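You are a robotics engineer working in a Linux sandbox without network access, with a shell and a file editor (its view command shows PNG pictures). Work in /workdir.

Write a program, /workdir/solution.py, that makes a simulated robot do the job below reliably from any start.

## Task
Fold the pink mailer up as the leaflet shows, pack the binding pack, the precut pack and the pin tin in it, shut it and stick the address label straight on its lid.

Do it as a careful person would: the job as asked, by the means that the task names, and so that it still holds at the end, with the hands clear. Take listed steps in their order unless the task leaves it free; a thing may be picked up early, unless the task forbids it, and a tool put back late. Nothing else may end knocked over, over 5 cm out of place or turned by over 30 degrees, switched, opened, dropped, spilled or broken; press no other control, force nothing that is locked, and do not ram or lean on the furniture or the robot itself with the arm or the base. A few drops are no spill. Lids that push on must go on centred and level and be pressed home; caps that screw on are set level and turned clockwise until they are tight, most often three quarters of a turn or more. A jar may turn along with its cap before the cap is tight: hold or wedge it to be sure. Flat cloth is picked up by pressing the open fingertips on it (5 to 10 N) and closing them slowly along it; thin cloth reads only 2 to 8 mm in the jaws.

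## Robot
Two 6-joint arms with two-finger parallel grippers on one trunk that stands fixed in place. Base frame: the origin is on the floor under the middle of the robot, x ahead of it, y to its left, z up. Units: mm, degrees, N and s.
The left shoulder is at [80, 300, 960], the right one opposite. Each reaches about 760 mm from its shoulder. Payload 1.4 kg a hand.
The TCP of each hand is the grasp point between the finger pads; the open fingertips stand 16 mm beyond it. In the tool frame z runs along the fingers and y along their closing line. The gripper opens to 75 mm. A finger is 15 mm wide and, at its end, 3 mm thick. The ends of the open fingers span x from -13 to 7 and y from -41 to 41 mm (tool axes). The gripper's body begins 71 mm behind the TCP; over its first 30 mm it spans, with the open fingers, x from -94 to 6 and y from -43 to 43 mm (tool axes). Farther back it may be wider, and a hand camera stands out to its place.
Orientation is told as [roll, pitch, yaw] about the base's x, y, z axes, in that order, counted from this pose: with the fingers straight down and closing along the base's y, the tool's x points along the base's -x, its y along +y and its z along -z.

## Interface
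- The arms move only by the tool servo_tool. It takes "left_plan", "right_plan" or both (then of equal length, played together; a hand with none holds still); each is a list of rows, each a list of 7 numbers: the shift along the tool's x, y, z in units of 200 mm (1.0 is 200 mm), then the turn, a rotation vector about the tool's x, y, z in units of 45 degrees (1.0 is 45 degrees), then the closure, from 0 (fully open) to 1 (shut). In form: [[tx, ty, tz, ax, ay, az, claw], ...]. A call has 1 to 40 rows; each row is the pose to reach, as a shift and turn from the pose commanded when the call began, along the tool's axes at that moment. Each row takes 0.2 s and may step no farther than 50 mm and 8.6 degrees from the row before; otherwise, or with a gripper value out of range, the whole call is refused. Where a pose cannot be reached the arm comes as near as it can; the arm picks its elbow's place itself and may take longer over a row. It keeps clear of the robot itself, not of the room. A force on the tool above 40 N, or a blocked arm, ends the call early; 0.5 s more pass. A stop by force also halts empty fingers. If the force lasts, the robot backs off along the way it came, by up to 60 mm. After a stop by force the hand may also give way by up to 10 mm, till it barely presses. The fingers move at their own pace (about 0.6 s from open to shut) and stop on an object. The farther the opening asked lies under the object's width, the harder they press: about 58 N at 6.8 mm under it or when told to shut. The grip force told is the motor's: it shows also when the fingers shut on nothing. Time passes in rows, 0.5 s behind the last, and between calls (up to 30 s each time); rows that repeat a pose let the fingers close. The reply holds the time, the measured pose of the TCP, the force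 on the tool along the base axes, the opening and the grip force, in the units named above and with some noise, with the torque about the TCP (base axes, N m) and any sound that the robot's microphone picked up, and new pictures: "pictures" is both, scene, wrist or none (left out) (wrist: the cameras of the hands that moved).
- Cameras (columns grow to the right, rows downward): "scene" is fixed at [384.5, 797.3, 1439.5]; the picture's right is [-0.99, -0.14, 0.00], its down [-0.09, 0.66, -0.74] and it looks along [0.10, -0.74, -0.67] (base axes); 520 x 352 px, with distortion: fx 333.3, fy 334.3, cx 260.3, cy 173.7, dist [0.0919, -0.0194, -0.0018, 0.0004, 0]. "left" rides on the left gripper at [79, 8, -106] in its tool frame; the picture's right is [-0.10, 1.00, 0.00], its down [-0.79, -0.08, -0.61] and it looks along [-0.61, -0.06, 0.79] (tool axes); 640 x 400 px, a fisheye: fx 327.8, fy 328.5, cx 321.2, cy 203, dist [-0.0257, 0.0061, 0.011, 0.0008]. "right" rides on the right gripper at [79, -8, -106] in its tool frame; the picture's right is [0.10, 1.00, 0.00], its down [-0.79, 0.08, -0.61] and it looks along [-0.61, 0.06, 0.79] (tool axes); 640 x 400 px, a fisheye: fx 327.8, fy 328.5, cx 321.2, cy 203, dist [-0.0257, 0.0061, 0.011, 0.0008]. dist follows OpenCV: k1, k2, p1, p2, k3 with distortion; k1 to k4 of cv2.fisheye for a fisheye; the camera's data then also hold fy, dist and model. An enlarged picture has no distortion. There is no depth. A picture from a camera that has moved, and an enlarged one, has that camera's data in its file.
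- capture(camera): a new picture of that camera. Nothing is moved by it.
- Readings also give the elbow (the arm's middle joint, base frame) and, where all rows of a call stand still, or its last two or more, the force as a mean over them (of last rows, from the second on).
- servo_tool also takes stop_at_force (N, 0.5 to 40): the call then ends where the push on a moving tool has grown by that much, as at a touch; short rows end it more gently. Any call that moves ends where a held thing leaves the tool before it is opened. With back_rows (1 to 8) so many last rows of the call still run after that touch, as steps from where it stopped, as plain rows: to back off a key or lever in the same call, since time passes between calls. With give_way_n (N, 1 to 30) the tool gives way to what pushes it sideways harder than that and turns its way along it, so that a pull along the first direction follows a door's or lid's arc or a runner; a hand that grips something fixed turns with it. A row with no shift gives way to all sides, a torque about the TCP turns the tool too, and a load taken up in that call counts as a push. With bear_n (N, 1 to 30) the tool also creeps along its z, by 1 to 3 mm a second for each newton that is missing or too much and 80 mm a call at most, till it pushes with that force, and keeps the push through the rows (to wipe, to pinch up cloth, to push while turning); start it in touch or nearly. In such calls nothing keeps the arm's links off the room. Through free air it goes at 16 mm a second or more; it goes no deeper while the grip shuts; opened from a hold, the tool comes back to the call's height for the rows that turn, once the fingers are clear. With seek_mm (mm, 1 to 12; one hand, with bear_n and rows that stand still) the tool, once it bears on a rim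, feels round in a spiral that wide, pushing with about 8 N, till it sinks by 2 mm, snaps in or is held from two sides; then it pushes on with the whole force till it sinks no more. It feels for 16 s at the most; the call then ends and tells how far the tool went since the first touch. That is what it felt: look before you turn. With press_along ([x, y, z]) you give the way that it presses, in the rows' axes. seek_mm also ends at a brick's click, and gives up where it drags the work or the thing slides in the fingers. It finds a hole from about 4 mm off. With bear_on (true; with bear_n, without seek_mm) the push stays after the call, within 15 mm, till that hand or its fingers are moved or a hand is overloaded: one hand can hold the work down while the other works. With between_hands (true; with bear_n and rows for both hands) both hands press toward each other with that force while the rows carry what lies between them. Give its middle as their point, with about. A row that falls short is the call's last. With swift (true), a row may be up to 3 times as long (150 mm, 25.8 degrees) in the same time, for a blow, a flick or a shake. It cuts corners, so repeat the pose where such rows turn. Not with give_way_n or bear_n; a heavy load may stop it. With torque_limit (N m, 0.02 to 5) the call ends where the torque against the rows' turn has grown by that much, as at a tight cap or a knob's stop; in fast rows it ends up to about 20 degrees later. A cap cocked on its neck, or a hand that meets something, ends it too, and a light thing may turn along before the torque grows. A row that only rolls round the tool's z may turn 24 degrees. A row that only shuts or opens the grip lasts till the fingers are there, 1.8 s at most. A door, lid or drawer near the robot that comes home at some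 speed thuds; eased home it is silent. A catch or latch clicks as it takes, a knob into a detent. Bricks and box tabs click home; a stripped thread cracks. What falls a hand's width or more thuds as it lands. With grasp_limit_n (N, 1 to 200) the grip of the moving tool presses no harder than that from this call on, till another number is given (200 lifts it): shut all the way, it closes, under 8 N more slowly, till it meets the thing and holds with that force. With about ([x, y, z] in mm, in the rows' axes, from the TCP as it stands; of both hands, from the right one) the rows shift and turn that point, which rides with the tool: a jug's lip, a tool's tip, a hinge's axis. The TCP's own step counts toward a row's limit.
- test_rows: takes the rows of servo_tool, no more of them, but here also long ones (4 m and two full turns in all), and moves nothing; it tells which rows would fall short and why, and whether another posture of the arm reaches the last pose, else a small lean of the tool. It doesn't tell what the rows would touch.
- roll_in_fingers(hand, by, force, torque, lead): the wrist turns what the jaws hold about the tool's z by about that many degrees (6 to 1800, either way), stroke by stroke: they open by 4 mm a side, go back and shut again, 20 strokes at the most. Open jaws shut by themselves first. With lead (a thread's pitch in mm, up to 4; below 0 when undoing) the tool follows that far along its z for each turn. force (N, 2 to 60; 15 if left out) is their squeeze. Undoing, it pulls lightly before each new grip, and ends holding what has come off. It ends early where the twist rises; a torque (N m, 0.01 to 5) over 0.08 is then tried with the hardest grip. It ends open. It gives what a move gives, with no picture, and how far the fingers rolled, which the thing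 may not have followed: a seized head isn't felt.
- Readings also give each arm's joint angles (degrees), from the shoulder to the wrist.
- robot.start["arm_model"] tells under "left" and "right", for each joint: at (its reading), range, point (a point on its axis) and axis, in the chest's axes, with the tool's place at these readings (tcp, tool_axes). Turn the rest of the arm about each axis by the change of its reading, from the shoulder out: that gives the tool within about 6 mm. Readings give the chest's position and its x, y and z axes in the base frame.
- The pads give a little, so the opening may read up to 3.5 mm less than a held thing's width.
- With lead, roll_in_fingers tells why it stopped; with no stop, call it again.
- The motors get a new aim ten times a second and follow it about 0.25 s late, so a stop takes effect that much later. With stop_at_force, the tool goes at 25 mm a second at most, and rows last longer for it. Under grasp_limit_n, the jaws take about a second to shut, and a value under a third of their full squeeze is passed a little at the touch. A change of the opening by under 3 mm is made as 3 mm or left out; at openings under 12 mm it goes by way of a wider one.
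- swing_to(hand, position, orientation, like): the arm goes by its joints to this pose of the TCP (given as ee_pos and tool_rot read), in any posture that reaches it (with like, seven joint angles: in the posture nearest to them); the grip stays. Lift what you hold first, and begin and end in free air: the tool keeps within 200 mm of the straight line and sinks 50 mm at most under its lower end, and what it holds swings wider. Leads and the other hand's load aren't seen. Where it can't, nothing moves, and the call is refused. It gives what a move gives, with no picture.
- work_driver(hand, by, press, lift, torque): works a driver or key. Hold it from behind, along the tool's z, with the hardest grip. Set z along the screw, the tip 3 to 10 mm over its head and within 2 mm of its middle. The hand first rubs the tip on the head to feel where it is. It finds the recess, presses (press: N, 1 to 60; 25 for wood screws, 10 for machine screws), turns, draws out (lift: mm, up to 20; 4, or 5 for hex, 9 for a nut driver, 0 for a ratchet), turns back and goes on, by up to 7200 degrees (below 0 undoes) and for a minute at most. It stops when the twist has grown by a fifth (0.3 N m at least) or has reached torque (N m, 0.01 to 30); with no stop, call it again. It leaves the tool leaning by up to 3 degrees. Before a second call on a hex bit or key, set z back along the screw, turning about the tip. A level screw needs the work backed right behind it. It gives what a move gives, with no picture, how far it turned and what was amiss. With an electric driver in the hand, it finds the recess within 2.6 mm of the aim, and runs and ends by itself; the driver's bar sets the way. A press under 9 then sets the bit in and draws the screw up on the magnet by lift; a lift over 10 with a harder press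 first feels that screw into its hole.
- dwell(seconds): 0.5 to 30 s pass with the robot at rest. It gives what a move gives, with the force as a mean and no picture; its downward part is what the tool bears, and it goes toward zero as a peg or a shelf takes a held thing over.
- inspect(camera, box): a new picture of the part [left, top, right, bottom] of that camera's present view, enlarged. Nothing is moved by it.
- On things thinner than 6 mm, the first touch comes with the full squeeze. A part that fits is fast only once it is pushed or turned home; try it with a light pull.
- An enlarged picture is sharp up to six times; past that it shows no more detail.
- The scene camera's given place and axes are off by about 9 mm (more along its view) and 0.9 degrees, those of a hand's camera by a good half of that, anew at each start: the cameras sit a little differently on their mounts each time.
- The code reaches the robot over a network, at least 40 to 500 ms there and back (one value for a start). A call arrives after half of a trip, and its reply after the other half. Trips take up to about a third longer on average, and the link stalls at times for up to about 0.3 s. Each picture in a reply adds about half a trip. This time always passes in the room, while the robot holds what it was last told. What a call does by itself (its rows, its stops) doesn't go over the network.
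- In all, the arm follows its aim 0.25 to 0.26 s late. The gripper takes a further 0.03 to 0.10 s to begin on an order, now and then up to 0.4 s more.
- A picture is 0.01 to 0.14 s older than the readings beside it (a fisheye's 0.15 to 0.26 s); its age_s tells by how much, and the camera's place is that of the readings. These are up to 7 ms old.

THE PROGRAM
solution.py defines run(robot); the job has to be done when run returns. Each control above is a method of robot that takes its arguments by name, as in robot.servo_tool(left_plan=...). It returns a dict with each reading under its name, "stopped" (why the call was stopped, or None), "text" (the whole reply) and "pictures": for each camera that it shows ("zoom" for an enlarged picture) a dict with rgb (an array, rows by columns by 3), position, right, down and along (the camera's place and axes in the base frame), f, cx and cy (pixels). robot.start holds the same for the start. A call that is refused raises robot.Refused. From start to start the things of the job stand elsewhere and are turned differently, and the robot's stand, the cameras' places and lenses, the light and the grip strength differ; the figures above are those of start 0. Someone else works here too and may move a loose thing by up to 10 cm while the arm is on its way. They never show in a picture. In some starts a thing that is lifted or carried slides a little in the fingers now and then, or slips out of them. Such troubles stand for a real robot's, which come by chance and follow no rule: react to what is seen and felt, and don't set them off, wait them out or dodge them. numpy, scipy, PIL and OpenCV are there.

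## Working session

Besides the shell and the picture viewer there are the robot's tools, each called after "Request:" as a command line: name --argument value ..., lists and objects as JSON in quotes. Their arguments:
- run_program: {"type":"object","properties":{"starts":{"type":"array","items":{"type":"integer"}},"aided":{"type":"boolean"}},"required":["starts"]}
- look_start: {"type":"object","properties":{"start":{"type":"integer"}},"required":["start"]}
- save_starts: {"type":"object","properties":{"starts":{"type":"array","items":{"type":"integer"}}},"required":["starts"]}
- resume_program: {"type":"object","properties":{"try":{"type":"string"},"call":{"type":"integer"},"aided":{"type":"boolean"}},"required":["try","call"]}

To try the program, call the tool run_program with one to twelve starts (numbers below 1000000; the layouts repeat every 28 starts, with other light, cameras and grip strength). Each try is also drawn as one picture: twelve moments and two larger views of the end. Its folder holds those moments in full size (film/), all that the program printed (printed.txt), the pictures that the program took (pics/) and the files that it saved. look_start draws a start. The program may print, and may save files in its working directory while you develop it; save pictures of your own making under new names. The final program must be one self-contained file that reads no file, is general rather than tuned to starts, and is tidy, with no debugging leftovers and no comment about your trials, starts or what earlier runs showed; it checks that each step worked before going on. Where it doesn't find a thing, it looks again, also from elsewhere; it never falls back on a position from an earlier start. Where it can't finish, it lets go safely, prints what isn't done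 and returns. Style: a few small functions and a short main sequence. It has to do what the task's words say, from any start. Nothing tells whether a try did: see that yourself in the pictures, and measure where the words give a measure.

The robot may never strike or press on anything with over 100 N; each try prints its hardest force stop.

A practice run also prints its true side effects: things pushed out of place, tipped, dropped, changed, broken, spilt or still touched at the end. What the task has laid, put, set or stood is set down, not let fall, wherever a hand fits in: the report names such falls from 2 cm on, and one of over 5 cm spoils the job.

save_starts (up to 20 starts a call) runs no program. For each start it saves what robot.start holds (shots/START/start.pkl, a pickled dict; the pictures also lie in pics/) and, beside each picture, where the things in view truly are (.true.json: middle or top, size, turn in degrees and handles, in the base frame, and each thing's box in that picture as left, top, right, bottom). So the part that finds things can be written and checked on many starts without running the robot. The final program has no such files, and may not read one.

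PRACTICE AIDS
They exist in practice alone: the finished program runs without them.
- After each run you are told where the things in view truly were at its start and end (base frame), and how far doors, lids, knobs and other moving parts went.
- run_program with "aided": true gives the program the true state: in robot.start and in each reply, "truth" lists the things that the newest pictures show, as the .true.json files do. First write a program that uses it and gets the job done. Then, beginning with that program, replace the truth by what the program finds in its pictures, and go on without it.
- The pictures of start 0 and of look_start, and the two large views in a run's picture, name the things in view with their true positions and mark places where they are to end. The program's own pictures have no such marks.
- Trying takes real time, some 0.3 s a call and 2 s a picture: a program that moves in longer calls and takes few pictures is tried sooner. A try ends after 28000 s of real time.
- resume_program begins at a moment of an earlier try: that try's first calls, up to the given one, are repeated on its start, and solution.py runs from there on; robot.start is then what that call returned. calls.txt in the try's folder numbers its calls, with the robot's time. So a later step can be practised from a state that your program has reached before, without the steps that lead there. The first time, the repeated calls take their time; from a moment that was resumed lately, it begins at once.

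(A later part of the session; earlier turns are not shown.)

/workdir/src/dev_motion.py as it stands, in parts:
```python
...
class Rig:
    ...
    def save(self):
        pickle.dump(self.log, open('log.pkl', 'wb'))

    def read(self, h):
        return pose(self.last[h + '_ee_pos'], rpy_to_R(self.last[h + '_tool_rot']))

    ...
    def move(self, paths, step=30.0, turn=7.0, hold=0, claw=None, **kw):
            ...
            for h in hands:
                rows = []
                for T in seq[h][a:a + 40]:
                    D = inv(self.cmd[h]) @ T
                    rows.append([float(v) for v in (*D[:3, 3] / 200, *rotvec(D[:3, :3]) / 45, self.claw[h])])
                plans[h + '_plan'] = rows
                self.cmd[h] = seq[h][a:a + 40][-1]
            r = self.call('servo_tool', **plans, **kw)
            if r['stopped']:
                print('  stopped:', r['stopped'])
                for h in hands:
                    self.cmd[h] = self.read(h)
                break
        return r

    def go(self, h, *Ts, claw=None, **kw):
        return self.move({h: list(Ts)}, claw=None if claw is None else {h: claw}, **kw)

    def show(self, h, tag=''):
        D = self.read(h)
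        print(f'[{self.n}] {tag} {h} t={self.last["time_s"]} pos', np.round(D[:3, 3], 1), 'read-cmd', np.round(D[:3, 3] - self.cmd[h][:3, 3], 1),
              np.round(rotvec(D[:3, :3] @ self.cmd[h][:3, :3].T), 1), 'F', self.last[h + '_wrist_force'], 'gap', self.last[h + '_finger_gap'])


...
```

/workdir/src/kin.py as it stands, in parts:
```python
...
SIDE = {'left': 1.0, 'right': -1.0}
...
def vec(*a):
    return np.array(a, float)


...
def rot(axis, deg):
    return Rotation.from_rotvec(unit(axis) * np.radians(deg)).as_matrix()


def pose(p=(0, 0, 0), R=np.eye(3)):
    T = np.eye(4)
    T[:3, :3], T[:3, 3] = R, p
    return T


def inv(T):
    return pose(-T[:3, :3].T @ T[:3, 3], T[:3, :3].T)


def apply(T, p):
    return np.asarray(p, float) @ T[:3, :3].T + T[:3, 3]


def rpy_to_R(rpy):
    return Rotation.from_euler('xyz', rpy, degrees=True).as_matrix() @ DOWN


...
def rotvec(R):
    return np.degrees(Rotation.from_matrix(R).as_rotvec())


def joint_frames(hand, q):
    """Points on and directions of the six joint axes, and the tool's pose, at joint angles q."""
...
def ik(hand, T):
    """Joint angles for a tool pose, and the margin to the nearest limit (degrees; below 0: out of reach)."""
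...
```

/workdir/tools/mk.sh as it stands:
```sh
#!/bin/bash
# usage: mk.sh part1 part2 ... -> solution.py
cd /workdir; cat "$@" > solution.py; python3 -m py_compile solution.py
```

View /workdir/view/a.png

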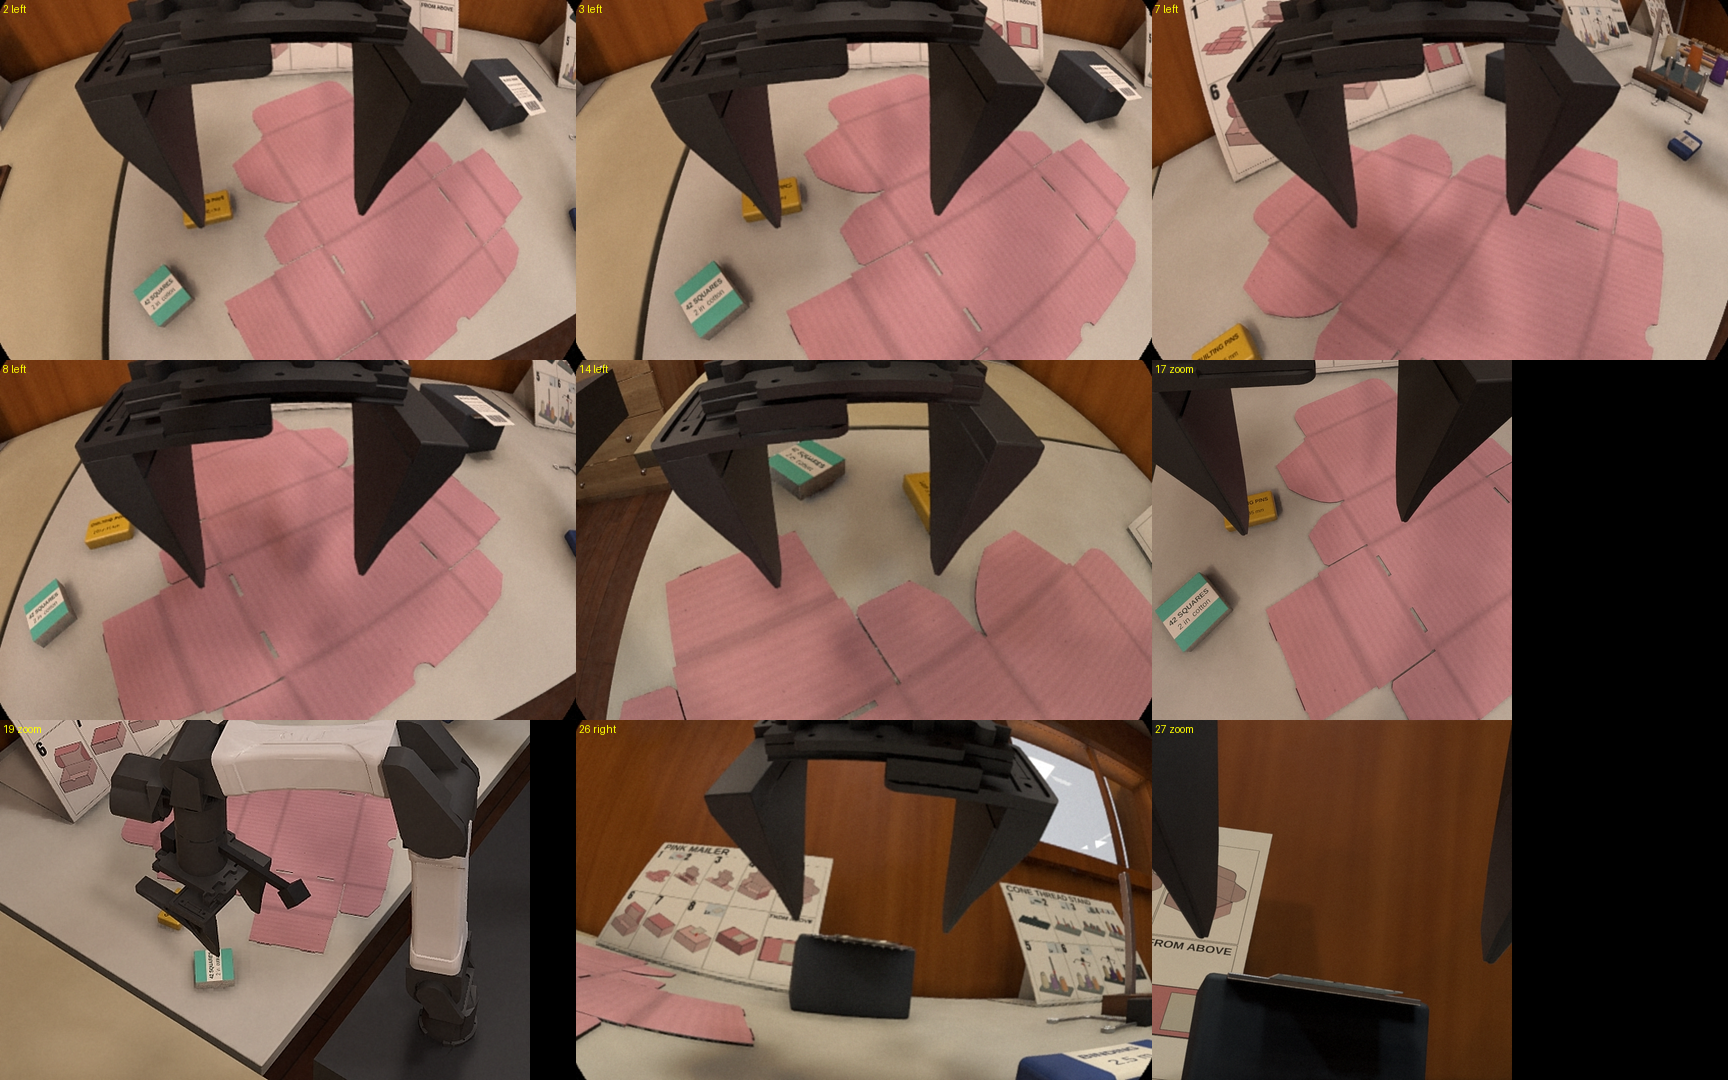

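```bash
cd /workdir; cat > src/cam.py <<'E'


class View:
    """A picture with its lens; T is the camera's pose in the base frame."""

    def __init__(self, pic):
        self.rgb = pic['rgb']
        self.f = vec(pic['f'], pic.get('fy', pic['f']))
        self.c = vec(pic['cx'], pic['cy'])
        self.model = pic.get('model')
        self.dist = np.asarray(pic.get('dist', np.zeros(5)), float)
        u, _, vt = np.linalg.svd(np.column_stack([pic['right'], pic['down'], pic['along']]))
        self.T = pose(pic['position'], u @ vt)

    def pixels(self, p):
        """Pixels of points given in the camera's frame."""
        p = np.asarray(p, float)
        k = self.dist
        if self.model == 'fisheye':
            r = np.maximum(np.hypot(p[..., 0], p[..., 1]), 1e-9)
            t = np.arctan2(r, p[..., 2])
            t2 = np.minimum(t * t, 1.8)
            xy = p[..., :2] * (t * (1 + t2 * (k[0] + t2 * (k[1] + t2 * (k[2] + t2 * k[3])))) / r)[..., None]
        else:
            x, y = p[..., 0] / np.maximum(p[..., 2], 1), p[..., 1] / np.maximum(p[..., 2], 1)
            r2 = np.minimum(x * x + y * y, 2)
            g = 1 + r2 * (k[0] + r2 * (k[1] + r2 * k[4]))
            xy = np.stack([x * g + 2 * k[2] * x * y + k[3] * (r2 + 2 * x * x), y * g + k[2] * (r2 + 2 * y * y) + 2 * k[3] * x * y], -1)
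        return xy * self.f + self.c

    def project(self, p):
        return self.pixels(apply(inv(self.T), p))

    def directions(self, uv):
        """Unit rays in the camera's frame."""
        want = (np.asarray(uv, float) - self.c) / self.f
        xy = want.copy()
        for _ in range(8):
            xy = xy + want - (self.pixels(self._ray(xy) * 1e3) - self.c) / self.f
        return self._ray(xy)

    def _ray(self, xy):
        r = np.maximum(np.linalg.norm(xy, axis=-1, keepdims=True), 1e-9)
        t = r if self.model == 'fisheye' else np.arctan(r)
        return np.concatenate([xy / r * np.sin(t), np.cos(t)], -1)

    def on_plane(self, uv, z):
        d = self.directions(uv) @ self.T[:3, :3].T
        return self.T[:3, 3] + d * ((z - self.T[2, 3]) / d[..., 2])[..., None]

    def sample(self, image, uv):
        uv = np.asarray(uv, np.float32)
        return cv2.remap(image, uv[..., 0], uv[..., 1], cv2.INTER_LINEAR)
E
cat > tools/common.py <<'E'
import sys,glob,pickle,json
exec(open('/workdir/src/kin.py').read()); exec(open('/workdir/src/cam.py').read())
np.set_printoptions(precision=2,suppress=True,linewidth=200)
from PIL import Image
def rundir(n): return glob.glob(f'/workdir/runs/{n:03d}_*')[0]
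def load(n): return pickle.load(open(rundir(n)+'/log.pkl','rb'))
def start_truth(s):
    T={}
    for c in ['scene','left','right']:
        for t in json.load(open(f'/workdir/shots/{s}/pics/000_{c}.true.json'))['things']: T[t['name']]=t
    return T
E
python3 - <<'E'
exec(open('/workdir/tools/common.py').read())
from collections import defaultdict
acc=defaultdict(list)
for s in range(28):
    T=start_truth(s); m=T['pink mailer']
    M=pose(m['centre'],rot((0,0,1),m['yaw']))
    for n,t in T.items():
        if 'pivot' in t:
            acc[n,'pivot'].append(apply(inv(M),t['pivot'])); acc[n,'centre'].append(apply(inv(M),t['centre']))
            if 'handles' in t: acc[n,'handle'].append(apply(inv(M),t['handles'][0]))
    acc['inside','top'].append(apply(inv(M),T['pink mailer inside']['top']))
for k in sorted(acc): print(k,len(acc[k]),np.mean(acc[k],0),np.std(acc[k],0))
L=load(5)
ims=[]
for n in (2,8):
    r=L[n-1][3]; v=View(r['pictures']['left'])
    M=pose((418,45,742),rot((0,0,1),-67))
    X,Y=np.meshgrid(np.arange(-250,250,0.6),np.arange(320,-150,-0.6))
    ims.append(v.sample(v.rgb,v.project(apply(M,np.stack([X,Y,0*X],-1)))))
Image.fromarray(np.hstack(ims)).save('view/a.png')
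E
```

```text
('inside', 'top') 28 [-0.08  4.17  1.  ] [0.35 0.3  0.  ]
('pink mailer back wall', 'centre') 17 [-0.1  89.67  0.  ] [0.55 0.43 0.  ]
('pink mailer back wall', 'pivot') 17 [ 0.06 58.79  0.  ] [0.57 0.52 0.  ]
('pink mailer front wall', 'centre') 21 [  0.   -89.08   0.  ] [0.73 0.48 0.  ]
('pink mailer front wall', 'pivot') 21 [ -0.01 -58.31   0.  ] [0.48 0.34 0.  ]
('pink mailer left back ear', 'centre') 11 [-116.92   88.06    0.  ] [0.72 0.98 0.  ]
('pink mailer left back ear', 'handle') 11 [-137.49   83.96    0.  ] [0.68 0.94 0.  ]
('pink mailer left back ear', 'pivot') 11 [-90.93  89.92   0.  ] [0.73 0.69 0.  ]
('pink mailer left front ear', 'centre') 24 [-116.85  -87.76    0.  ] [0.61 0.89 0.  ]
('pink mailer left front ear', 'handle') 24 [-137.33  -83.88    0.  ] [0.67 0.86 0.  ]
('pink mailer left front ear', 'pivot') 24 [-90.91 -89.93   0.  ] [0.61 0.8  0.  ]
('pink mailer left inner wall', 'centre') 16 [-190.65   -0.06    0.  ] [0.46 1.22 0.  ]
('pink mailer left inner wall', 'handle') 16 [-213.38   -0.18    0.  ] [0.32 1.36 0.  ]
('pink mailer left inner wall', 'pivot') 16 [-160.18   -0.11    0.  ] [0.43 1.11 0.  ]
('pink mailer left lid wing', 'centre') 5 [-108.29  179.21    0.  ] [1.15 1.01 0.  ]
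('pink mailer left lid wing', 'handle') 5 [-130.71  191.74    0.  ] [1.15 1.31 0.  ]
('pink mailer left lid wing', 'pivot') 5 [-85.   177.13   0.  ] [0.93 1.15 0.  ]
('pink mailer left outer wall', 'centre') 22 [-124.49    0.01    0.  ] [0.41 0.86 0.  ]
('pink mailer left outer wall', 'pivot') 22 [-93.25   0.02   0.  ] [0.33 0.7  0.  ]
('pink mailer left wall top', 'centre') 17 [-157.64    0.16    0.  ] [0.39 1.26 0.  ]
('pink mailer left wall top', 'pivot') 17 [-155.35    0.09    0.  ] [0.46 1.04 0.  ]
('pink mailer lid', 'centre') 7 [  0.35 177.88   0.  ] [0.9  0.44 0.  ]
('pink mailer lid', 'pivot') 7 [  0.35 120.51   0.  ] [0.55 0.59 0.  ]
('pink mailer right back ear', 'centre') 15 [116.85  87.9    0.  ] [0.73 0.69 0.  ]
('pink mailer right back ear', 'handle') 15 [137.52  83.75   0.  ] [0.58 0.96 0.  ]
('pink mailer right back ear', 'pivot') 15 [91.05 89.9   0.  ] [0.81 0.81 0.  ]
('pink mailer right front ear', 'centre') 25 [116.69 -87.99   0.  ] [0.57 0.75 0.  ]
('pink mailer right front ear', 'handle') 25 [137.26 -84.12   0.  ] [0.61 1.07 0.  ]
('pink mailer right front ear', 'pivot') 25 [ 90.83 -90.     0.  ] [0.6  0.77 0.  ]
('pink mailer right inner wall', 'centre') 20 [190.51  -0.09   0.  ] [0.39 1.25 0.  ]
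('pink mailer right inner wall', 'handle') 20 [213.56  -0.19   0.  ] [0.34 1.27 0.  ]
('pink mailer right inner wall', 'pivot') 20 [160.03  -0.16   0.  ] [0.4 1.1 0. ]
('pink mailer right lid wing', 'centre') 12 [108.8  179.25   0.  ] [1.2  0.77 0.  ]
('pink mailer right lid wing', 'handle') 12 [131.41 191.21   0.  ] [1.27 0.96 0.  ]
('pink mailer right lid wing', 'pivot') 12 [ 85.23 176.94   0.  ] [1.22 0.78 0.  ]
('pink mailer right outer wall', 'centre') 22 [124.42  -0.16   0.  ] [0.37 0.84 0.  ]
('pink mailer right outer wall', 'pivot') 22 [93.3  -0.07  0.  ] [0.51 0.63 0.  ]
('pink mailer right wall top', 'centre') 21 [157.69  -0.11   0.  ] [0.4  1.11 0.  ]
('pink mailer right wall top', 'pivot') 21 [155.39  -0.02   0.  ] [0.49 1.02 0.  ]
('pink mailer tuck flap', 'centre') 4 [  0.65 262.94   0.  ] [1.4  0.43 0.  ]
('pink mailer tuck flap', 'handle') 4 [  0.48 283.5    0.  ] [1.76 0.39 0.  ]
('pink mailer tuck flap', 'pivot') 4 [  0.46 235.08   0.  ] [1.32 0.41 0.  ]
```

View /workdir/view/a.png

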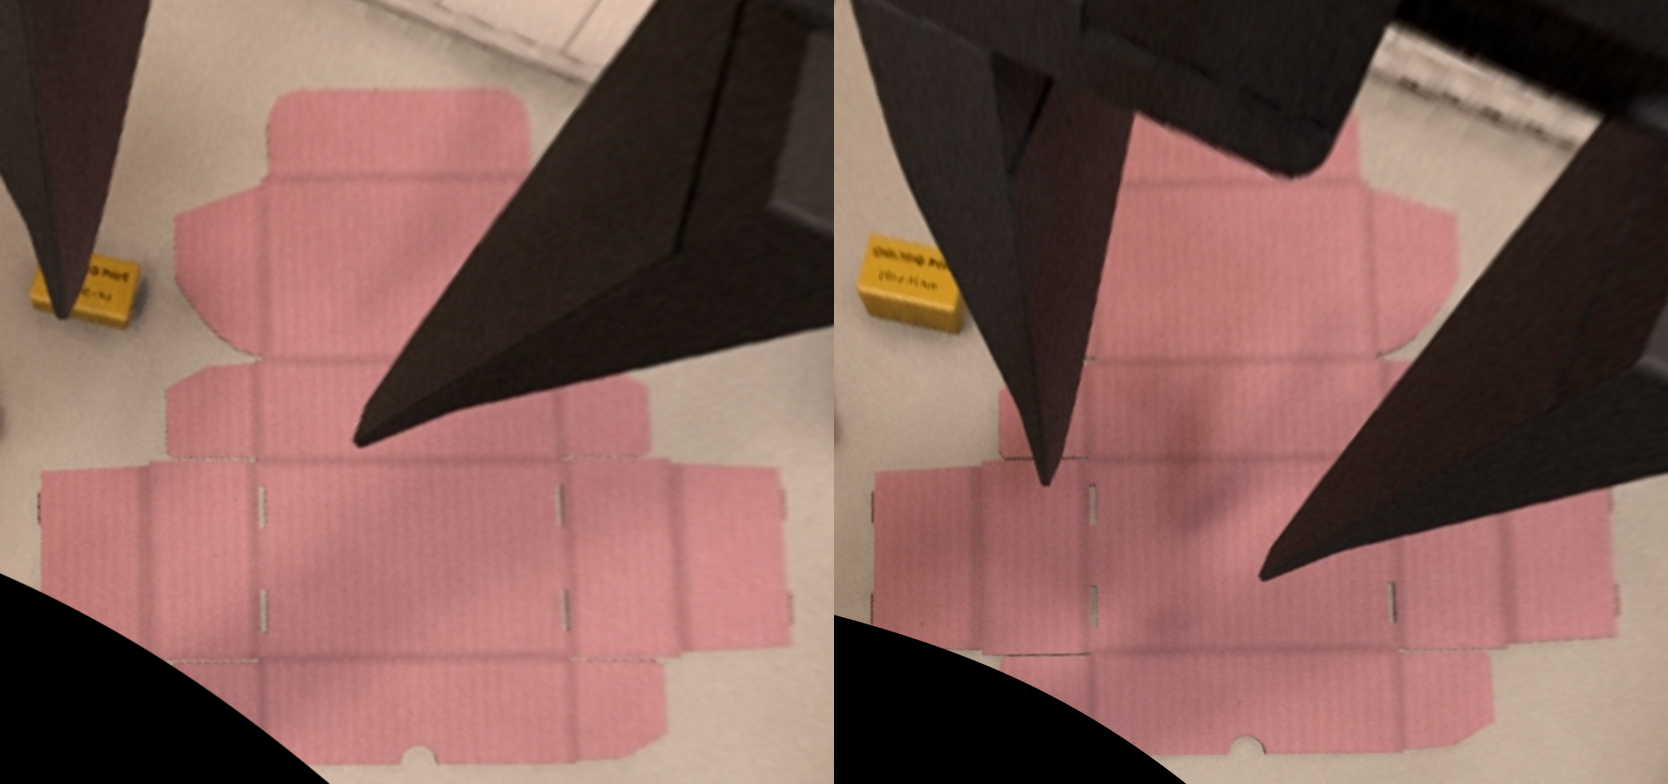

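```bash
cd /workdir; cat > tools/fit0.py <<'E'
exec(open('/workdir/tools/common.py').read())
from scipy.optimize import least_squares
HALF=np.array([(0,-110),(7,-113),(10,-120),(91,-120),(91,-119),(124,-119),(143,-105),(143,-66),(138,-60.5),(93,-60.5),(93,-58.5),(155.4,-58.5),(155.4,-56.5),(220,-54),
 (220,54),(155.4,56.5),(155.4,58.5),(93,58.5),(93,60.5),(138,60.5),(143,66),(143,105),(124,119),(91,119),(88,122),(100,128),(115,141),(128,158),(137,178),(137,214),(85,232),(81,235),(80,275),(76,285),(66,290),(0,290)],float)
def outline(H): return np.vstack([H,(H[::-1]*[-1,1])[1:-1]])
def samples(poly,step=4):
    P=[];N=[];I=[]
    for i,(a,b) in enumerate(zip(poly,np.roll(poly,-1,0))):
        L=np.linalg.norm(b-a);n=int(L/step)
        for k in range(n):
            P.append(a+(b-a)*(k+.5)/n);N.append(vec(b[1]-a[1],a[0]-b[0])/L);I.append((i,(k+.5)/n))
    return np.array(P),np.array(N),np.array(I)
def pinkness(rgb):
    f=cv2.GaussianBlur(rgb.astype(np.float32),(0,0),0.7)
    return (f[...,0]+f[...,2]-2*f[...,1])/(f.sum(2)+30), f.max(2)
def measure(v,M,P,N,k,pk,val):
    P3=apply(M,np.c_[P,0*P[:,0]]);Q3=apply(M,np.c_[P+np.c_[-N[:,1],N[:,0]],0*P[:,0]])
    a=v.project(P3);t=v.project(Q3)-a;t/=np.linalg.norm(t,axis=1)[:,None]
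    n=np.c_[t[:,1],-t[:,0]];n*=np.sign(((v.project(apply(M,np.c_[P+N,0*P[:,0]]))-a)*n).sum(1))[:,None]
    s=np.arange(-k-2,k+2.01,.5);uv=a[:,None]+s[None,:,None]*n[:,None]
    pr=v.sample(pk,uv);vv=v.sample(val,uv)
    g=pr[:,:-8]-pr[:,8:];g2=pr[:,3:-5]-pr[:,5:-3]
    j=(g+g2).argmax(1);ii=np.arange(len(P));jj=np.clip(j,1,g.shape[1]-2)
    G=g+g2;den=G[ii,jj-1]-2*G[ii,jj]+G[ii,jj+1];off=0.5*(G[ii,jj-1]-G[ii,jj+1])/np.minimum(den,-1e-6)
    d=s[4:-4][jj]+.5*np.clip(off,-1,1)
    ok=(g[ii,j]>0.08)&(vv[ii,jj+8]>90)&(vv[ii,jj]>90)&(j==jj)&(a[:,0]>5)&(a[:,0]<v.rgb.shape[1]-5)&(a[:,1]>5)&(a[:,1]<v.rgb.shape[0]-5)
    return P3,a+d[:,None]*n,n,ok
def nudge(x): return pose(x[:3],Rotation.from_rotvec(np.radians(x[3:6])).as_matrix())
def fit(v,M,H=HALF):
    P,N,I=samples(outline(H));pk,val=pinkness(v.rgb)
    for k in (25,18,12,8,5,3,3):
        P3,m,n,ok=measure(v,M,P,N,k,pk,val);T0=v.T.copy()
        def res(x): return ((v.pixels(apply(inv(T0@nudge(x)),P3[ok]))-m[ok])*n[ok]).sum(1)
        o=least_squares(res,np.zeros(6),loss='cauchy',f_scale=max(k/5,.5));v.T=T0@nudge(o.x)
    return I[ok],m[ok],n[ok],np.median(abs(o.fun))
def draw(v,M,H=HALF):
    P,N,I=samples(outline(H),2);im=v.rgb.copy()
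    for p in v.project(apply(M,np.c_[P,0*P[:,0]])):
        if 0<=p[0]<im.shape[1]-1 and 0<=p[1]<im.shape[0]-1: im[int(p[1]+.5),int(p[0]+.5)]=(0,255,0)
    return im[::-1,::-1]
if __name__=='__main__':
    L=load(5);M=pose((418,45,742),rot((0,0,1),-67));ims=[];D=[]
    for n,name,kw,r,cmd in L:
        for h in SIDE:
            if h in (r.get('pictures') or {}) and n<25:
                v=View(r['pictures'][h]);T0=v.T.copy();I,m,nn,e=fit(v,M)
                tool=pose(r[h+'_ee_pos'],rpy_to_R(r[h+'_tool_rot']));E=v.T@inv(T0)
                print(n,h,len(I),round(e,2),'tcp err',apply(E,tool[:3,3])-tool[:3,3],'rot base',rotvec(E[:3,:3]),'rot tool',tool[:3,:3].T@rotvec(E[:3,:3]),np.delete(r[h+'_joint angles'],2))
                ims.append(draw(v,M))
    Image.fromarray(np.vstack([np.hstack(ims[i:i+3]) for i in (0,6)])).save('view/a.png')
E
python3 tools/fit0.py
```

```text
2 left 288 0.47 tcp err [ 9.78 -5.65  1.21] rot base [ 1.7  -2.03 -0.37] rot tool [-1.73 -2.03  0.1 ] [14.  37.3 64.1 87.6 87.9 14. ]
3 left 274 0.53 tcp err [ 7.96 -5.77  3.47] rot base [ 1.85 -0.22  0.09] rot tool [-1.85 -0.22 -0.09] [14.1 30.1 89.8 60.  89.8 14.4]
4 left 182 0.36 tcp err [ 4.46 -9.29  8.36] rot base [1.69 0.87 0.57] rot tool [-1.77  0.87 -0.26] [ 0.  28.7 91.3 49.9 90.2  0. ]
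5 left 122 0.36 tcp err [ 9.8   0.3  10.83] rot base [ 0.44  1.87 -1.73] rot tool [-1.2   1.17  1.97] [-1.1 28.6 91.1 51.9 96.2 38.2]
6 left 317 0.43 tcp err [ 4.65 -7.3   4.93] rot base [ 1.59 -0.16  1.07] rot tool [-1.5   0.89 -0.81] [  1.2  28.4  91.5  51.7  84.1 -37.9]
7 left 222 0.49 tcp err [8.96 3.06 3.83] rot base [ 0.62 -0.71 -0.46] rot tool [-0.79 -0.3   0.62] [27.3 40.  77.  52.3 89.5 -2.8]
8 left 206 0.46 tcp err [ 9.84 -3.07 -1.64] rot base [ 1.31 -2.09 -0.68] rot tool [-1.31 -2.08  0.69] [31.  30.1 94.6 54.7 90.4 30.8]
9 left 239 0.42 tcp err [  6.3  -10.12   4.88] rot base [ 1.71 -0.71  0.09] rot tool [-1.71 -0.71 -0.09] [  0.1  18.9 111.5  49.4  90.6   0.2]
10 left 162 0.4 tcp err [ 5.15 -2.24  6.45] rot base [-0.13 -1.44  0.57] rot tool [ 0.12 -1.16 -1.02] [ 15.7  37.   95.4  52.2 109.3  16.5]
11 left 195 0.4 tcp err [ 6.69 -0.42  0.89] rot base [ 2.48 -0.96  0.05] rot tool [-2.48 -0.91  0.29] [ 13.7  34.4 100.1  40.3  71.1  14.5]
12 left 158 0.43 tcp err [ 0.91 -8.42  7.  ] rot base [0.48 0.91 0.91] rot tool [-0.95  0.91 -0.39] [  7.9  25.2 120.5  -5.9  94.8   6. ]
13 left 237 0.29 tcp err [ 8.37 -0.58  7.85] rot base [ 0.71 -0.67  0.88] rot tool [-1.14 -0.67 -0.02] [ 27.2   9.3 161.8 -37.9 110.3  17.9]
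14 left 155 0.43 tcp err [4.81 3.61 2.93] rot base [ 2.96 -1.5  -0.62] rot tool [ 1.48 -2.96  0.65] [  9.   30.8 108.6  39.9  90.4  98.6]
15 left 194 0.48 tcp err [ 0.89 -6.78  3.12] rot base [ 0.76 -0.39  1.26] rot tool [-0.39  0.75 -1.27] [ 21.8  36.  100.6  43.5  90.2 -67.9]
16 left 296 0.49 tcp err [10.74 -5.97 -0.73] rot base [ 1.43 -0.75 -1.7 ] rot tool [-1.69 -0.76  1.44] [13.8 37.3 65.1 86.8 88.2 13.5]
20 right 277 0.49 tcp err [ -6.53 -15.55   4.23] rot base [-4.03  0.93  0.51] rot tool [ 3.23  2.55 -0.62] [45.3 57.8 34.6 84.6 90.1 20.4]
21 right 270 0.43 tcp err [-2.62  6.07 13.1 ] rot base [-3.42  0.06 -0.74] rot tool [2.86 2.   0.26] [40.9 38.1 80.1 52.  90.8  6.2]
22 right 259 0.4 tcp err [  0.17 -15.66  -4.57] rot base [-4.59  0.68 -1.19] rot tool [ 2.43  4.13 -0.04] [ 49.8  26.6 109.4  14.   87.8  -4. ]
23 right 272 0.46 tcp err [-3.71 -1.62 -1.61] rot base [-3.58  0.24  0.66] rot tool [ 3.58  0.18 -0.69] [33.2 33.2 98.5 34.9 74.6 39.8]
24 right 180 0.4 tcp err [-1.18 -8.79  7.08] rot base [-3.73 -0.23 -1.  ] rot tool [0.59 3.69 0.98] [ 46.8  46.1  78.2  55.1  89.6 -37.7]
```

View /workdir/view/a.png

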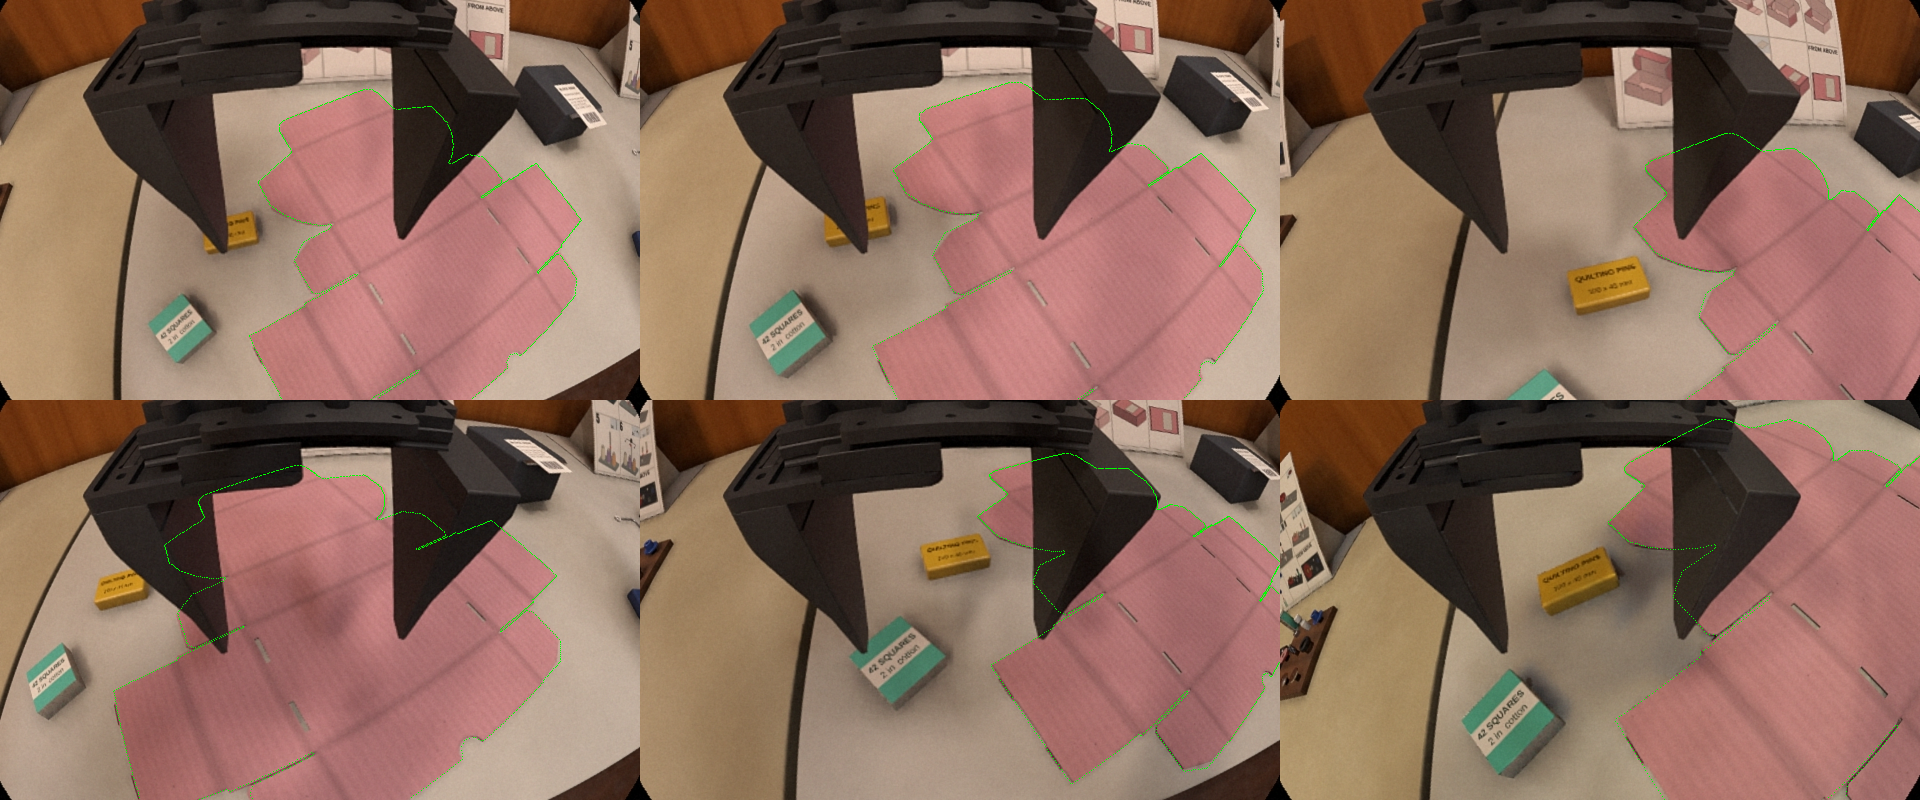

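```bash
cd /workdir; python3 - <<'E'
s=open('src/dev_motion.py').read()
s=s.replace("""            if r['stopped']:
""","""            short = [k + ': ' + str(r[k]) for k in r if 'out of reach' in k or 'short' in k]
            if short:
                print('  short:', short)
            if r['stopped'] or short:
""")
s=s.replace("""    def show(self""","""    def travel(self, h, *Ts, **kw):
        q0 = ik(h, self.cmd[h])[0]
        path = []
        for T in Ts:
            q1, m = ik(h, T)
            if m < 0: print('  UNREACHABLE', h, np.round(q1), m)
            n = max(1, int(np.ceil(np.abs(q1 - q0).max() / 3.5)))
            path += [joint_frames(h, q0 + (q1 - q0) * i / n)[2] for i in range(1, n)] + [T]
            q0 = q1
        return self.go(h, *path, step=45, turn=8.4, **kw)

    def show(self""")
open('src/dev_motion.py','w').write(s)
E
cat > exp/e2.py <<'E'

def run(robot):
    g = Rig(robot)
    m = [t for t in robot.start['truth'] if t['name'] == 'pink mailer'][0]
    c = vec(*m['centre'])
    rng = np.random.default_rng(1)
    try:
        for h, o in (('left', 'right'), ('right', 'left')):
            g.travel(o, P(280, 450 * SIDE[o], 960))
            Ts = []
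            while len(Ts) < 16:
                R = rpy_to_R([rng.uniform(-35, 35), rng.uniform(-40, 15), rng.uniform(-110, 110)])
                look = R @ vec(-0.45, 0, 0.89)
                aim = c + (30, 0, 0) + rng.uniform(-40, 40, 3) * (1, 1, 0)
                cam = aim - look * rng.uniform(230, 300)
                T = pose(cam - R @ vec(79, 0, -106), R)
                if ik(h, T)[1] > 6 and T[2, 3] > 830 and cam[2] > 900 and T[0, 3] < 520 and T[1, 3] * SIDE[h] > -120:
                    Ts.append(T)
            Ts.sort(key=lambda T: ik(h, T)[0][5])
            for T in Ts + Ts[::-1][1::3]:
                g.travel(h, T, hold=3, pictures='wrist'); g.show(h)
            T = Ts[8]
            q = ik(h, T)[0]
            for j in range(6):
                for sg in (1, -1):
                    q2 = q.copy(); q2[j] += 5 * sg
                    g.travel(h, joint_frames(h, q2)[2], T, hold=3, pictures='wrist'); g.show(h, f'j{j} {sg}')
    finally:
        g.save()
E
tools/mk.sh src/kin.py src/dev_motion.py exp/e2.py
```

```text
(no output)
```

Request:
run_program --starts '[3,19]' --aided true

```text
start 3: the program ran to its end; ended at 232 s after 68 calls; force stops 0; side effects: none; picture: runs/006_start3/film.png
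truly, at the start (base frame, mm): pink mailer middle [418.0, 45.0, 741.0], turned -67.0 degrees; binding pack middle [386.0, -327.0, 748.0], turned -99.0 degrees; pink mailer inside top [422.0, 47.0, 742.0], turned -67.0 degrees; precut pack middle [388.0, 339.0, 748.0], turned -50.0 degrees; pin tin middle [493.0, 286.0, 748.0], turned -81.0 degrees; address label middle [609.0, -232.0, 815.0], turned -79.0 degrees; pink mailer left wall top middle [357.0, 191.0, 741.0], turned to 0.0 degrees (shut 90.0, open 0.0); pink mailer left inner wall middle [344.0, 221.0, 741.0], turned to 0.0 degrees (shut 90.0, open 0.0); pink mailer left outer wall middle [370.0, 160.0, 741.0], turned to -0.0 degrees (shut 90.0, open 0.0); pink mailer right front ear middle [382.0, -97.0, 741.0], turned to -0.0 degrees (shut 90.0, open 0.0); pink mailer left back ear middle [454.0, 187.0, 741.0], turned to 0.0 degrees (shut 90.0, open 0.0); pink mailer front wall middle [336.0, 10.0, 741.0], turned to 0.0 degrees (shut 90.0, open 0.0); pink mailer left front ear middle [292.0, 119.0, 741.0], turned to -0.0 degrees (shut 90.0, open 0.0); pink mailer right outer wall middle [466.0, -70.0, 741.0], turned to -0.0 degrees (shut 90.0, open 0.0); pink mailer right wall top middle [479.0, -100.0, 741.0], turned to 0.0 degrees (shut 90.0, open 0.0); pink mailer right inner wall middle [492.0, -131.0, 741.0], turned to 0.0 degrees (shut 90.0, open 0.0)
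truly, at the end (base frame, mm): pink mailer middle [418.0, 45.0, 741.0], turned -67.0 degrees; binding pack middle [386.0, -327.0, 748.0], turned -99.0 degrees; pink mailer inside top [422.0, 47.0, 742.0], turned -67.0 degrees; precut pack middle [388.0, 339.0, 748.0], turned -50.0 degrees; pin tin middle [493.0, 286.0, 748.0], turned -81.0 degrees; address label middle [609.0, -232.0, 815.0], turned -79.0 degrees; pink mailer right outer wall middle [466.0, -70.0, 741.0], turned to -0.0 degrees (shut 90.0, open 0.0); pink mailer front wall middle [336.0, 10.0, 741.0], turned to 0.0 degrees (shut 90.0, open 0.0); pink mailer right front ear middle [382.0, -97.0, 741.0], turned to -0.0 degrees (shut 90.0, open 0.0); pink mailer right wall top middle [479.0, -100.0, 741.0], turned to 0.0 degrees (shut 90.0, open 0.0); pink mailer back wall middle [501.0, 80.0, 741.0], turned to -0.0 degrees (shut 90.0, open 0.0); pink mailer right back ear middle [544.0, -29.0, 741.0], turned to 0.0 degrees (shut 90.0, open 0.0); pink mailer right inner wall middle [492.0, -131.0, 741.0], turned to 0.0 degrees (shut 90.0, open 0.0); pink mailer left outer wall middle [370.0, 160.0, 741.0], turned to -0.0 degrees (shut 90.0, open 0.0); pink mailer left front ear middle [292.0, 119.0, 741.0], turned to -0.0 degrees (shut 90.0, open 0.0); pink mailer left back ear middle [454.0, 187.0, 741.0], turned to 0.0 degrees (shut 90.0, open 0.0)
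truly, parts that move: pink mailer left wall top turns from 90 (shut) to 0 (open) degrees: 0 at the start, 0 to 0 on the way, 0 at the end; pink mailer left inner wall turns from 90 (shut) to 0 (open) degrees: 0 at the start, 0 to 0 on the way, 0 at the end; pink mailer left outer wall turns from 90 (shut) to 0 (open) degrees: -0 at the start, -0 to -0 on the way, -0 at the end; pink mailer right front ear turns from 90 (shut) to 0 (open) degrees: -0 at the start, -0 to -0 on the way, -0 at the end; pink mailer left back ear turns from 90 (shut) to 0 (open) degrees: 0 at the start, 0 to 0 on the way, 0 at the end; pink mailer front wall turns from 90 (shut) to 0 (open) degrees: 0 at the start, 0 to 0 on the way, 0 at the end; pink mailer left front ear turns from 90 (shut) to 0 (open) degrees: -0 at the start, -0 to -0 on the way, -0 at the end; pink mailer right outer wall turns from 90 (shut) to 0 (open) degrees: -0 at the start, -0 to -0 on the way, -0 at the end
0.3] gap 75.1
[48]  right t=167.1 pos [406.4  59.4 845.8] read-cmd [-2.4 -1.2  1.4] [-0.4 -0.2 -0.1] F [-1.6, -1.4, -0.9] gap 75.1
[49]  right t=169.8 pos [399.6  76.2 895.6] read-cmd [0.3 1.5 1.7] [ 0.1 -0.4  0.2] F [-1.4, -1.2, -0.7] gap 75.1
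[50]  right t=173.1 pos [372.9  23.3 876.6] read-cmd [-1.  -1.  -2.6] [-0.5  0.3  0.2] F [0.9, 0.9, -0.3] gap 75.1
[51]  right t=176.3 pos [357.8 104.2 837.3] read-cmd [0.7 0.6 2.2] [ 0.5 -0.2 -0. ] F [-0.8, -2.1, -0.2] gap 75.1
[52]  right t=179.6 pos [374.   23.9 876.8] read-cmd [ 0.1 -0.4 -2.4] [-0.5  0.5 -0.3] F [0.7, 0.9, -0.1] gap 75.1
[53]  right t=183.3 pos [330.7  75.1 853.7] read-cmd [ 1.2 -1.1  3.1] [ 0.7 -0.  -0.4] F [-0.1, -0.6, 0.3] gap 75.1
[54]  right t=188.2 pos [424.   -3.4 869.7] read-cmd [ 0.3 -1.3 -0.1] [-0.3 -0.4 -0.3] F [-0.9, -0.3, 0.4] gap 75.1
[55]  right t=195.1 pos [366.  -23.  894.9] read-cmd [ 0.9 -0.  -3. ] [ 0.1  0.3 -0.4] F [-1.1, -0.4, -0.8] gap 75.1
[56]  right t=198.1 pos [379.9 -25.1 871. ] read-cmd [-0.  -0.9 -3. ] [-0.   0.6 -0.5] F [1.3, 0.9, -0.4] gap 75.1
[57] j0 1 right t=206.2 pos [ 4.224e+02 -5.000e-01  8.689e+02] read-cmd [-1.3  1.6 -0.9] [-0.1 -0.3  0.1] F [0.3, -0.2, 0.5] gap 75.1
[58] j0 -1 right t=208.5 pos [425.   -3.7 871. ] read-cmd [ 1.3 -1.6  1.2] [-0.  -0.1 -0.3] F [-1.2, -0.6, -0.3] gap 75.1
[59] j1 1 right t=210.8 pos [423.3  -2.1 866.9] read-cmd [-0.4 -0.  -2.9] [-0.1  0.4 -0.2] F [1.0, -0.1, -1.2] gap 75.1
[60] j1 -1 right t=213.1 pos [424.6  -1.7 872.4] read-cmd [0.9 0.4 2.6] [ 0.1 -0.1 -0.2] F [-2.7, -0.8, 0.1] gap 75.1
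[61] j2 1 right t=215.4 pos [423.7  -2.6 871.8] read-cmd [ 0.  -0.5  2. ] [-0.  -0.1  0. ] F [0.9, -0.8, -0.7] gap 75.1
[62] j2 -1 right t=217.7 pos [426.5  -1.7 872.3] read-cmd [2.8 0.4 2.5] [ 0.1 -0.4 -0. ] F [-0.4, 0.3, 0.3] gap 75.1
[63] j3 1 right t=219.9 pos [424.5  -3.4 871. ] read-cmd [ 0.8 -1.3  1.2] [-0.1  0.  -0. ] F [-0.2, -0.9, -0.3] gap 75.1
[64] j3 -1 right t=222.2 pos [425.7  -1.5 870.7] read-cmd [2.  0.6 0.9] [ 0.2 -0.3 -0.1] F [0.2, 0.1, -0.1] gap 75.1
[65] j4 1 right t=224.5 pos [424.   -2.3 869.9] read-cmd [ 0.3 -0.2  0.1] [-0.3 -0.  -0. ] F [-0.5, -0.8, 0.2] gap 75.1
[66] j4 -1 right t=226.8 pos [422.9  -2.2 870. ] read-cmd [-0.8 -0.1  0.2] [0.4 0.1 0.1] F [-1.0, 0.7, -0.3] gap 75.1
[67] j5 1 right t=229.1 pos [424.3  -2.3 870.5] read-cmd [ 0.6 -0.2  0.7] [ 0.   0.1 -0.1] F [-1.3, 0.5, -0.9] gap 75.1
[68] j5 -1 right t=231.4 pos [423.6  -2.5 869.9] read-cmd [-0.1 -0.4  0.1] [ 0.1 -0.3  0.4] F [-0.2, 0.5, 0.2] gap 75.1

start 19: the program ran to its end; ended at 214 s after 68 calls; force stops 0; side effects: none; picture: runs/006_start19/film.png
truly, at the start (base frame, mm): pink mailer middle [411.0, 90.0, 741.0], turned -89.0 degrees; binding pack middle [485.0, -311.0, 748.0], turned 176.0 degrees; pink mailer inside top [415.0, 90.0, 742.0], turned -89.0 degrees; precut pack middle [427.0, 412.0, 748.0], turned -58.0 degrees; pin tin middle [625.0, 305.0, 748.0], turned 48.0 degrees; address label middle [595.0, -123.0, 815.0], turned -109.0 degrees; pink mailer left front ear middle [321.0, 205.0, 741.0], turned to -0.0 degrees (shut 90.0, open 0.0); pink mailer right front ear middle [324.0, -28.0, 741.0], turned to -0.0 degrees (shut 90.0, open 0.0); pink mailer left outer wall middle [409.0, 214.0, 741.0], turned to -0.0 degrees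 (shut 90.0, open 0.0); pink mailer left wall top middle [409.0, 247.0, 741.0], turned to 0.0 degrees (shut 90.0, open 0.0); pink mailer right wall top middle [413.0, -68.0, 741.0], turned to 0.0 degrees (shut 90.0, open 0.0); pink mailer right inner wall middle [413.0, -101.0, 741.0], turned to 0.0 degrees (shut 90.0, open 0.0); pink mailer front wall middle [321.0, 88.0, 741.0], turned to 0.0 degrees (shut 90.0, open 0.0); pink mailer right outer wall middle [412.0, -35.0, 741.0], turned to -0.0 degrees (shut 90.0, open 0.0); pink mailer left inner wall middle [408.0, 280.0, 741.0], turned to 0.0 degrees (shut 90.0, open 0.0); pink mailer left back ear middle [497.0, 208.0, 741.0], turned to 0.0 degrees (shut 90.0, open 0.0)
truly, at the end (base frame, mm): pink mailer middle [411.0, 90.0, 741.0], turned -89.0 degrees; binding pack middle [485.0, -311.0, 748.0], turned 176.0 degrees; pink mailer inside top [415.0, 90.0, 742.0], turned -89.0 degrees; precut pack middle [427.0, 412.0, 748.0], turned -58.0 degrees; pin tin middle [625.0, 305.0, 748.0], turned 48.0 degrees; address label middle [595.0, -123.0, 815.0], turned -109.0 degrees; pink mailer right outer wall middle [412.0, -35.0, 741.0], turned to -0.0 degrees (shut 90.0, open 0.0); pink mailer right wall top middle [413.0, -68.0, 741.0], turned to 0.0 degrees (shut 90.0, open 0.0); pink mailer right front ear middle [324.0, -28.0, 741.0], turned to -0.0 degrees (shut 90.0, open 0.0); pink mailer right back ear middle [500.0, -26.0, 741.0], turned to 0.0 degrees (shut 90.0, open 0.0); pink mailer front wall middle [321.0, 88.0, 741.0], turned to 0.0 degrees (shut 90.0, open 0.0); pink mailer back wall middle [500.0, 91.0, 741.0], turned to -0.0 degrees (shut 90.0, open 0.0); pink mailer right inner wall middle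 [413.0, -101.0, 741.0], turned to 0.0 degrees (shut 90.0, open 0.0); pink mailer right lid wing middle [591.0, -16.0, 741.0], turned to 0.0 degrees (shut 90.0, open 0.0); pink mailer left outer wall middle [409.0, 214.0, 741.0], turned to -0.0 degrees (shut 90.0, open 0.0); pink mailer lid middle [589.0, 92.0, 741.0], turned to -0.0 degrees (shut 90.0, open 0.0)
truly, parts that move: pink mailer left front ear turns from 90 (shut) to 0 (open) degrees: -0 at the start, -0 to -0 on the way, -0 at the end; pink mailer right front ear turns from 90 (shut) to 0 (open) degrees: -0 at the start, -0 to -0 on the way, -0 at the end; pink mailer left outer wall turns from 90 (shut) to 0 (open) degrees: -0 at the start, -0 to -0 on the way, -0 at the end; pink mailer left wall top turns from 90 (shut) to 0 (open) degrees: 0 at the start, 0 to 0 on the way, 0 at the end; pink mailer right wall top turns from 90 (shut) to 0 (open) degrees: 0 at the start, 0 to 0 on the way, 0 at the end; pink mailer right inner wall turns from 90 (shut) to 0 (open) degrees: 0 at the start, 0 to 0 on the way, 0 at the end; pink mailer front wall turns from 90 (shut) to 0 (open) degrees: 0 at the start, 0 to 0 on the way, 0 at the end; pink mailer right outer wall turns from 90 (shut) to 0 (open) degrees: -0 at the start, -0 to -0 on the way, -0 at the end
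  0.8  0.6] F [2.1, 1.7, 0.9] gap 74.9
[48]  right t=157.1 pos [416.1  43.1 866.9] read-cmd [-0.6  0.2 -2.9] [-0.4  0.2  0.1] F [0.8, -0.3, 0.0] gap 74.9
[49]  right t=161.1 pos [402.4 106.2 846.9] read-cmd [0.6 0.6 2.5] [ 0.4 -0.   0.2] F [-0.8, -1.3, -0.6] gap 74.9
[50]  right t=163.6 pos [392.3 120.2 894.8] read-cmd [-0.   0.5  0.9] [-0.1 -0.5  0.1] F [-1.2, -1.7, -0.5] gap 74.9
[51]  right t=167.2 pos [366.1  69.5 875.7] read-cmd [-0.8  0.2 -3.5] [-0.5  0.3  0.2] F [1.8, 0.6, 0.1] gap 74.9
[52]  right t=170.7 pos [392.9 119.7 896.6] read-cmd [0.6 0.  2.7] [ 0.4 -0.  -0.2] F [-1.5, -1.7, 0.0] gap 74.9
[53]  right t=174.3 pos [390.4  70.2 837.2] read-cmd [-0.4 -0.  -2.8] [ 0.   0.4 -0.4] F [1.6, 0.7, -1.2] gap 74.9
[54]  right t=178.0 pos [415.6  22.6 837.8] read-cmd [0.3 1.5 2.2] [-0.1 -0.5 -0.4] F [0.2, 0.4, 0.2] gap 74.9
[55]  right t=182.1 pos [452.9 -38.7 843.7] read-cmd [-0.6  1.4 -0.6] [-0.1 -0.1 -0.1] F [-1.5, -0.5, -0.5] gap 74.9
[56]  right t=185.1 pos [410.    1.6 830.4] read-cmd [-0.9 -0.2 -2.7] [ 0.1  0.8 -0.4] F [0.9, 0.9, 0.5] gap 74.9
[57] j0 1 right t=190.6 pos [414.1  21.5 835.6] read-cmd [-1.2  0.4  0. ] [-0.2  0.   0. ] F [-1.3, -0.9, 0.8] gap 74.9
[58] j0 -1 right t=192.7 pos [414.7  20.6 835.4] read-cmd [-0.6 -0.5 -0.2] [-0.2  0.2 -0.2] F [-1.6, -1.2, -0.1] gap 74.9
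[59] j1 1 right t=194.9 pos [414.2  20.6 832.3] read-cmd [-1.1 -0.5 -3.3] [-0.2  0.3 -0.2] F [-0.9, -0.2, -0.4] gap 74.9
[60] j1 -1 right t=197.0 pos [415.9  21.1 837.5] read-cmd [0.6 0.  1.9] [ 0.1 -0.3 -0.2] F [-5.5, -3.3, -0.3] gap 74.9
[61] j2 1 right t=199.2 pos [413.9  20.6 834.5] read-cmd [-1.4 -0.5 -1.1] [-0.2  0.4 -0.3] F [-2.1, -0.4, 0.0] gap 74.9
[62] j2 -1 right t=201.3 pos [416.6  21.5 836.9] read-cmd [1.3 0.4 1.3] [ 0.2 -0.2 -0.1] F [-0.7, -0.7, 0.4] gap 74.9
[63] j3 1 right t=203.4 pos [415.1  21.1 836.8] read-cmd [-0.2  0.   1.2] [-0.1  0.  -0.1] F [0.4, 0.1, 0.3] gap 74.9
[64] j3 -1 right t=205.6 pos [415.9  22.1 837.2] read-cmd [0.6 1.  1.6] [ 0.2 -0.3  0.1] F [2.6, 0.4, 1.0] gap 74.9
[65] j4 1 right t=207.7 pos [415.9  20.8 836.3] read-cmd [ 0.6 -0.3  0.7] [-0.2 -0.2 -0.1] F [-0.6, 0.6, -0.1] gap 74.9
[66] j4 -1 right t=209.8 pos [415.1  22.  836. ] read-cmd [-0.2  0.9  0.4] [ 0.4  0.1 -0.1] F [1.3, -0.2, -0.1] gap 74.9
[67] j5 1 right t=211.9 pos [415.8  21.3 835.8] read-cmd [0.5 0.2 0.2] [-0.1  0.  -0.2] F [-0.1, -0.6, 0.1] gap 74.9
[68] j5 -1 right t=214.1 pos [415.8  20.9 835.1] read-cmd [ 0.5 -0.2 -0.5] [-0.  -0.3  0.3] F [0.1, 0.0, 0.1] gap 74.9
```

```bash
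cd /workdir; ls runs; grep -h -e short -e stopped -e UNREA runs/00[67]*/printed.txt | head
```

```text
003_start0
004_start0
005_start3
006_start19
006_start3
```

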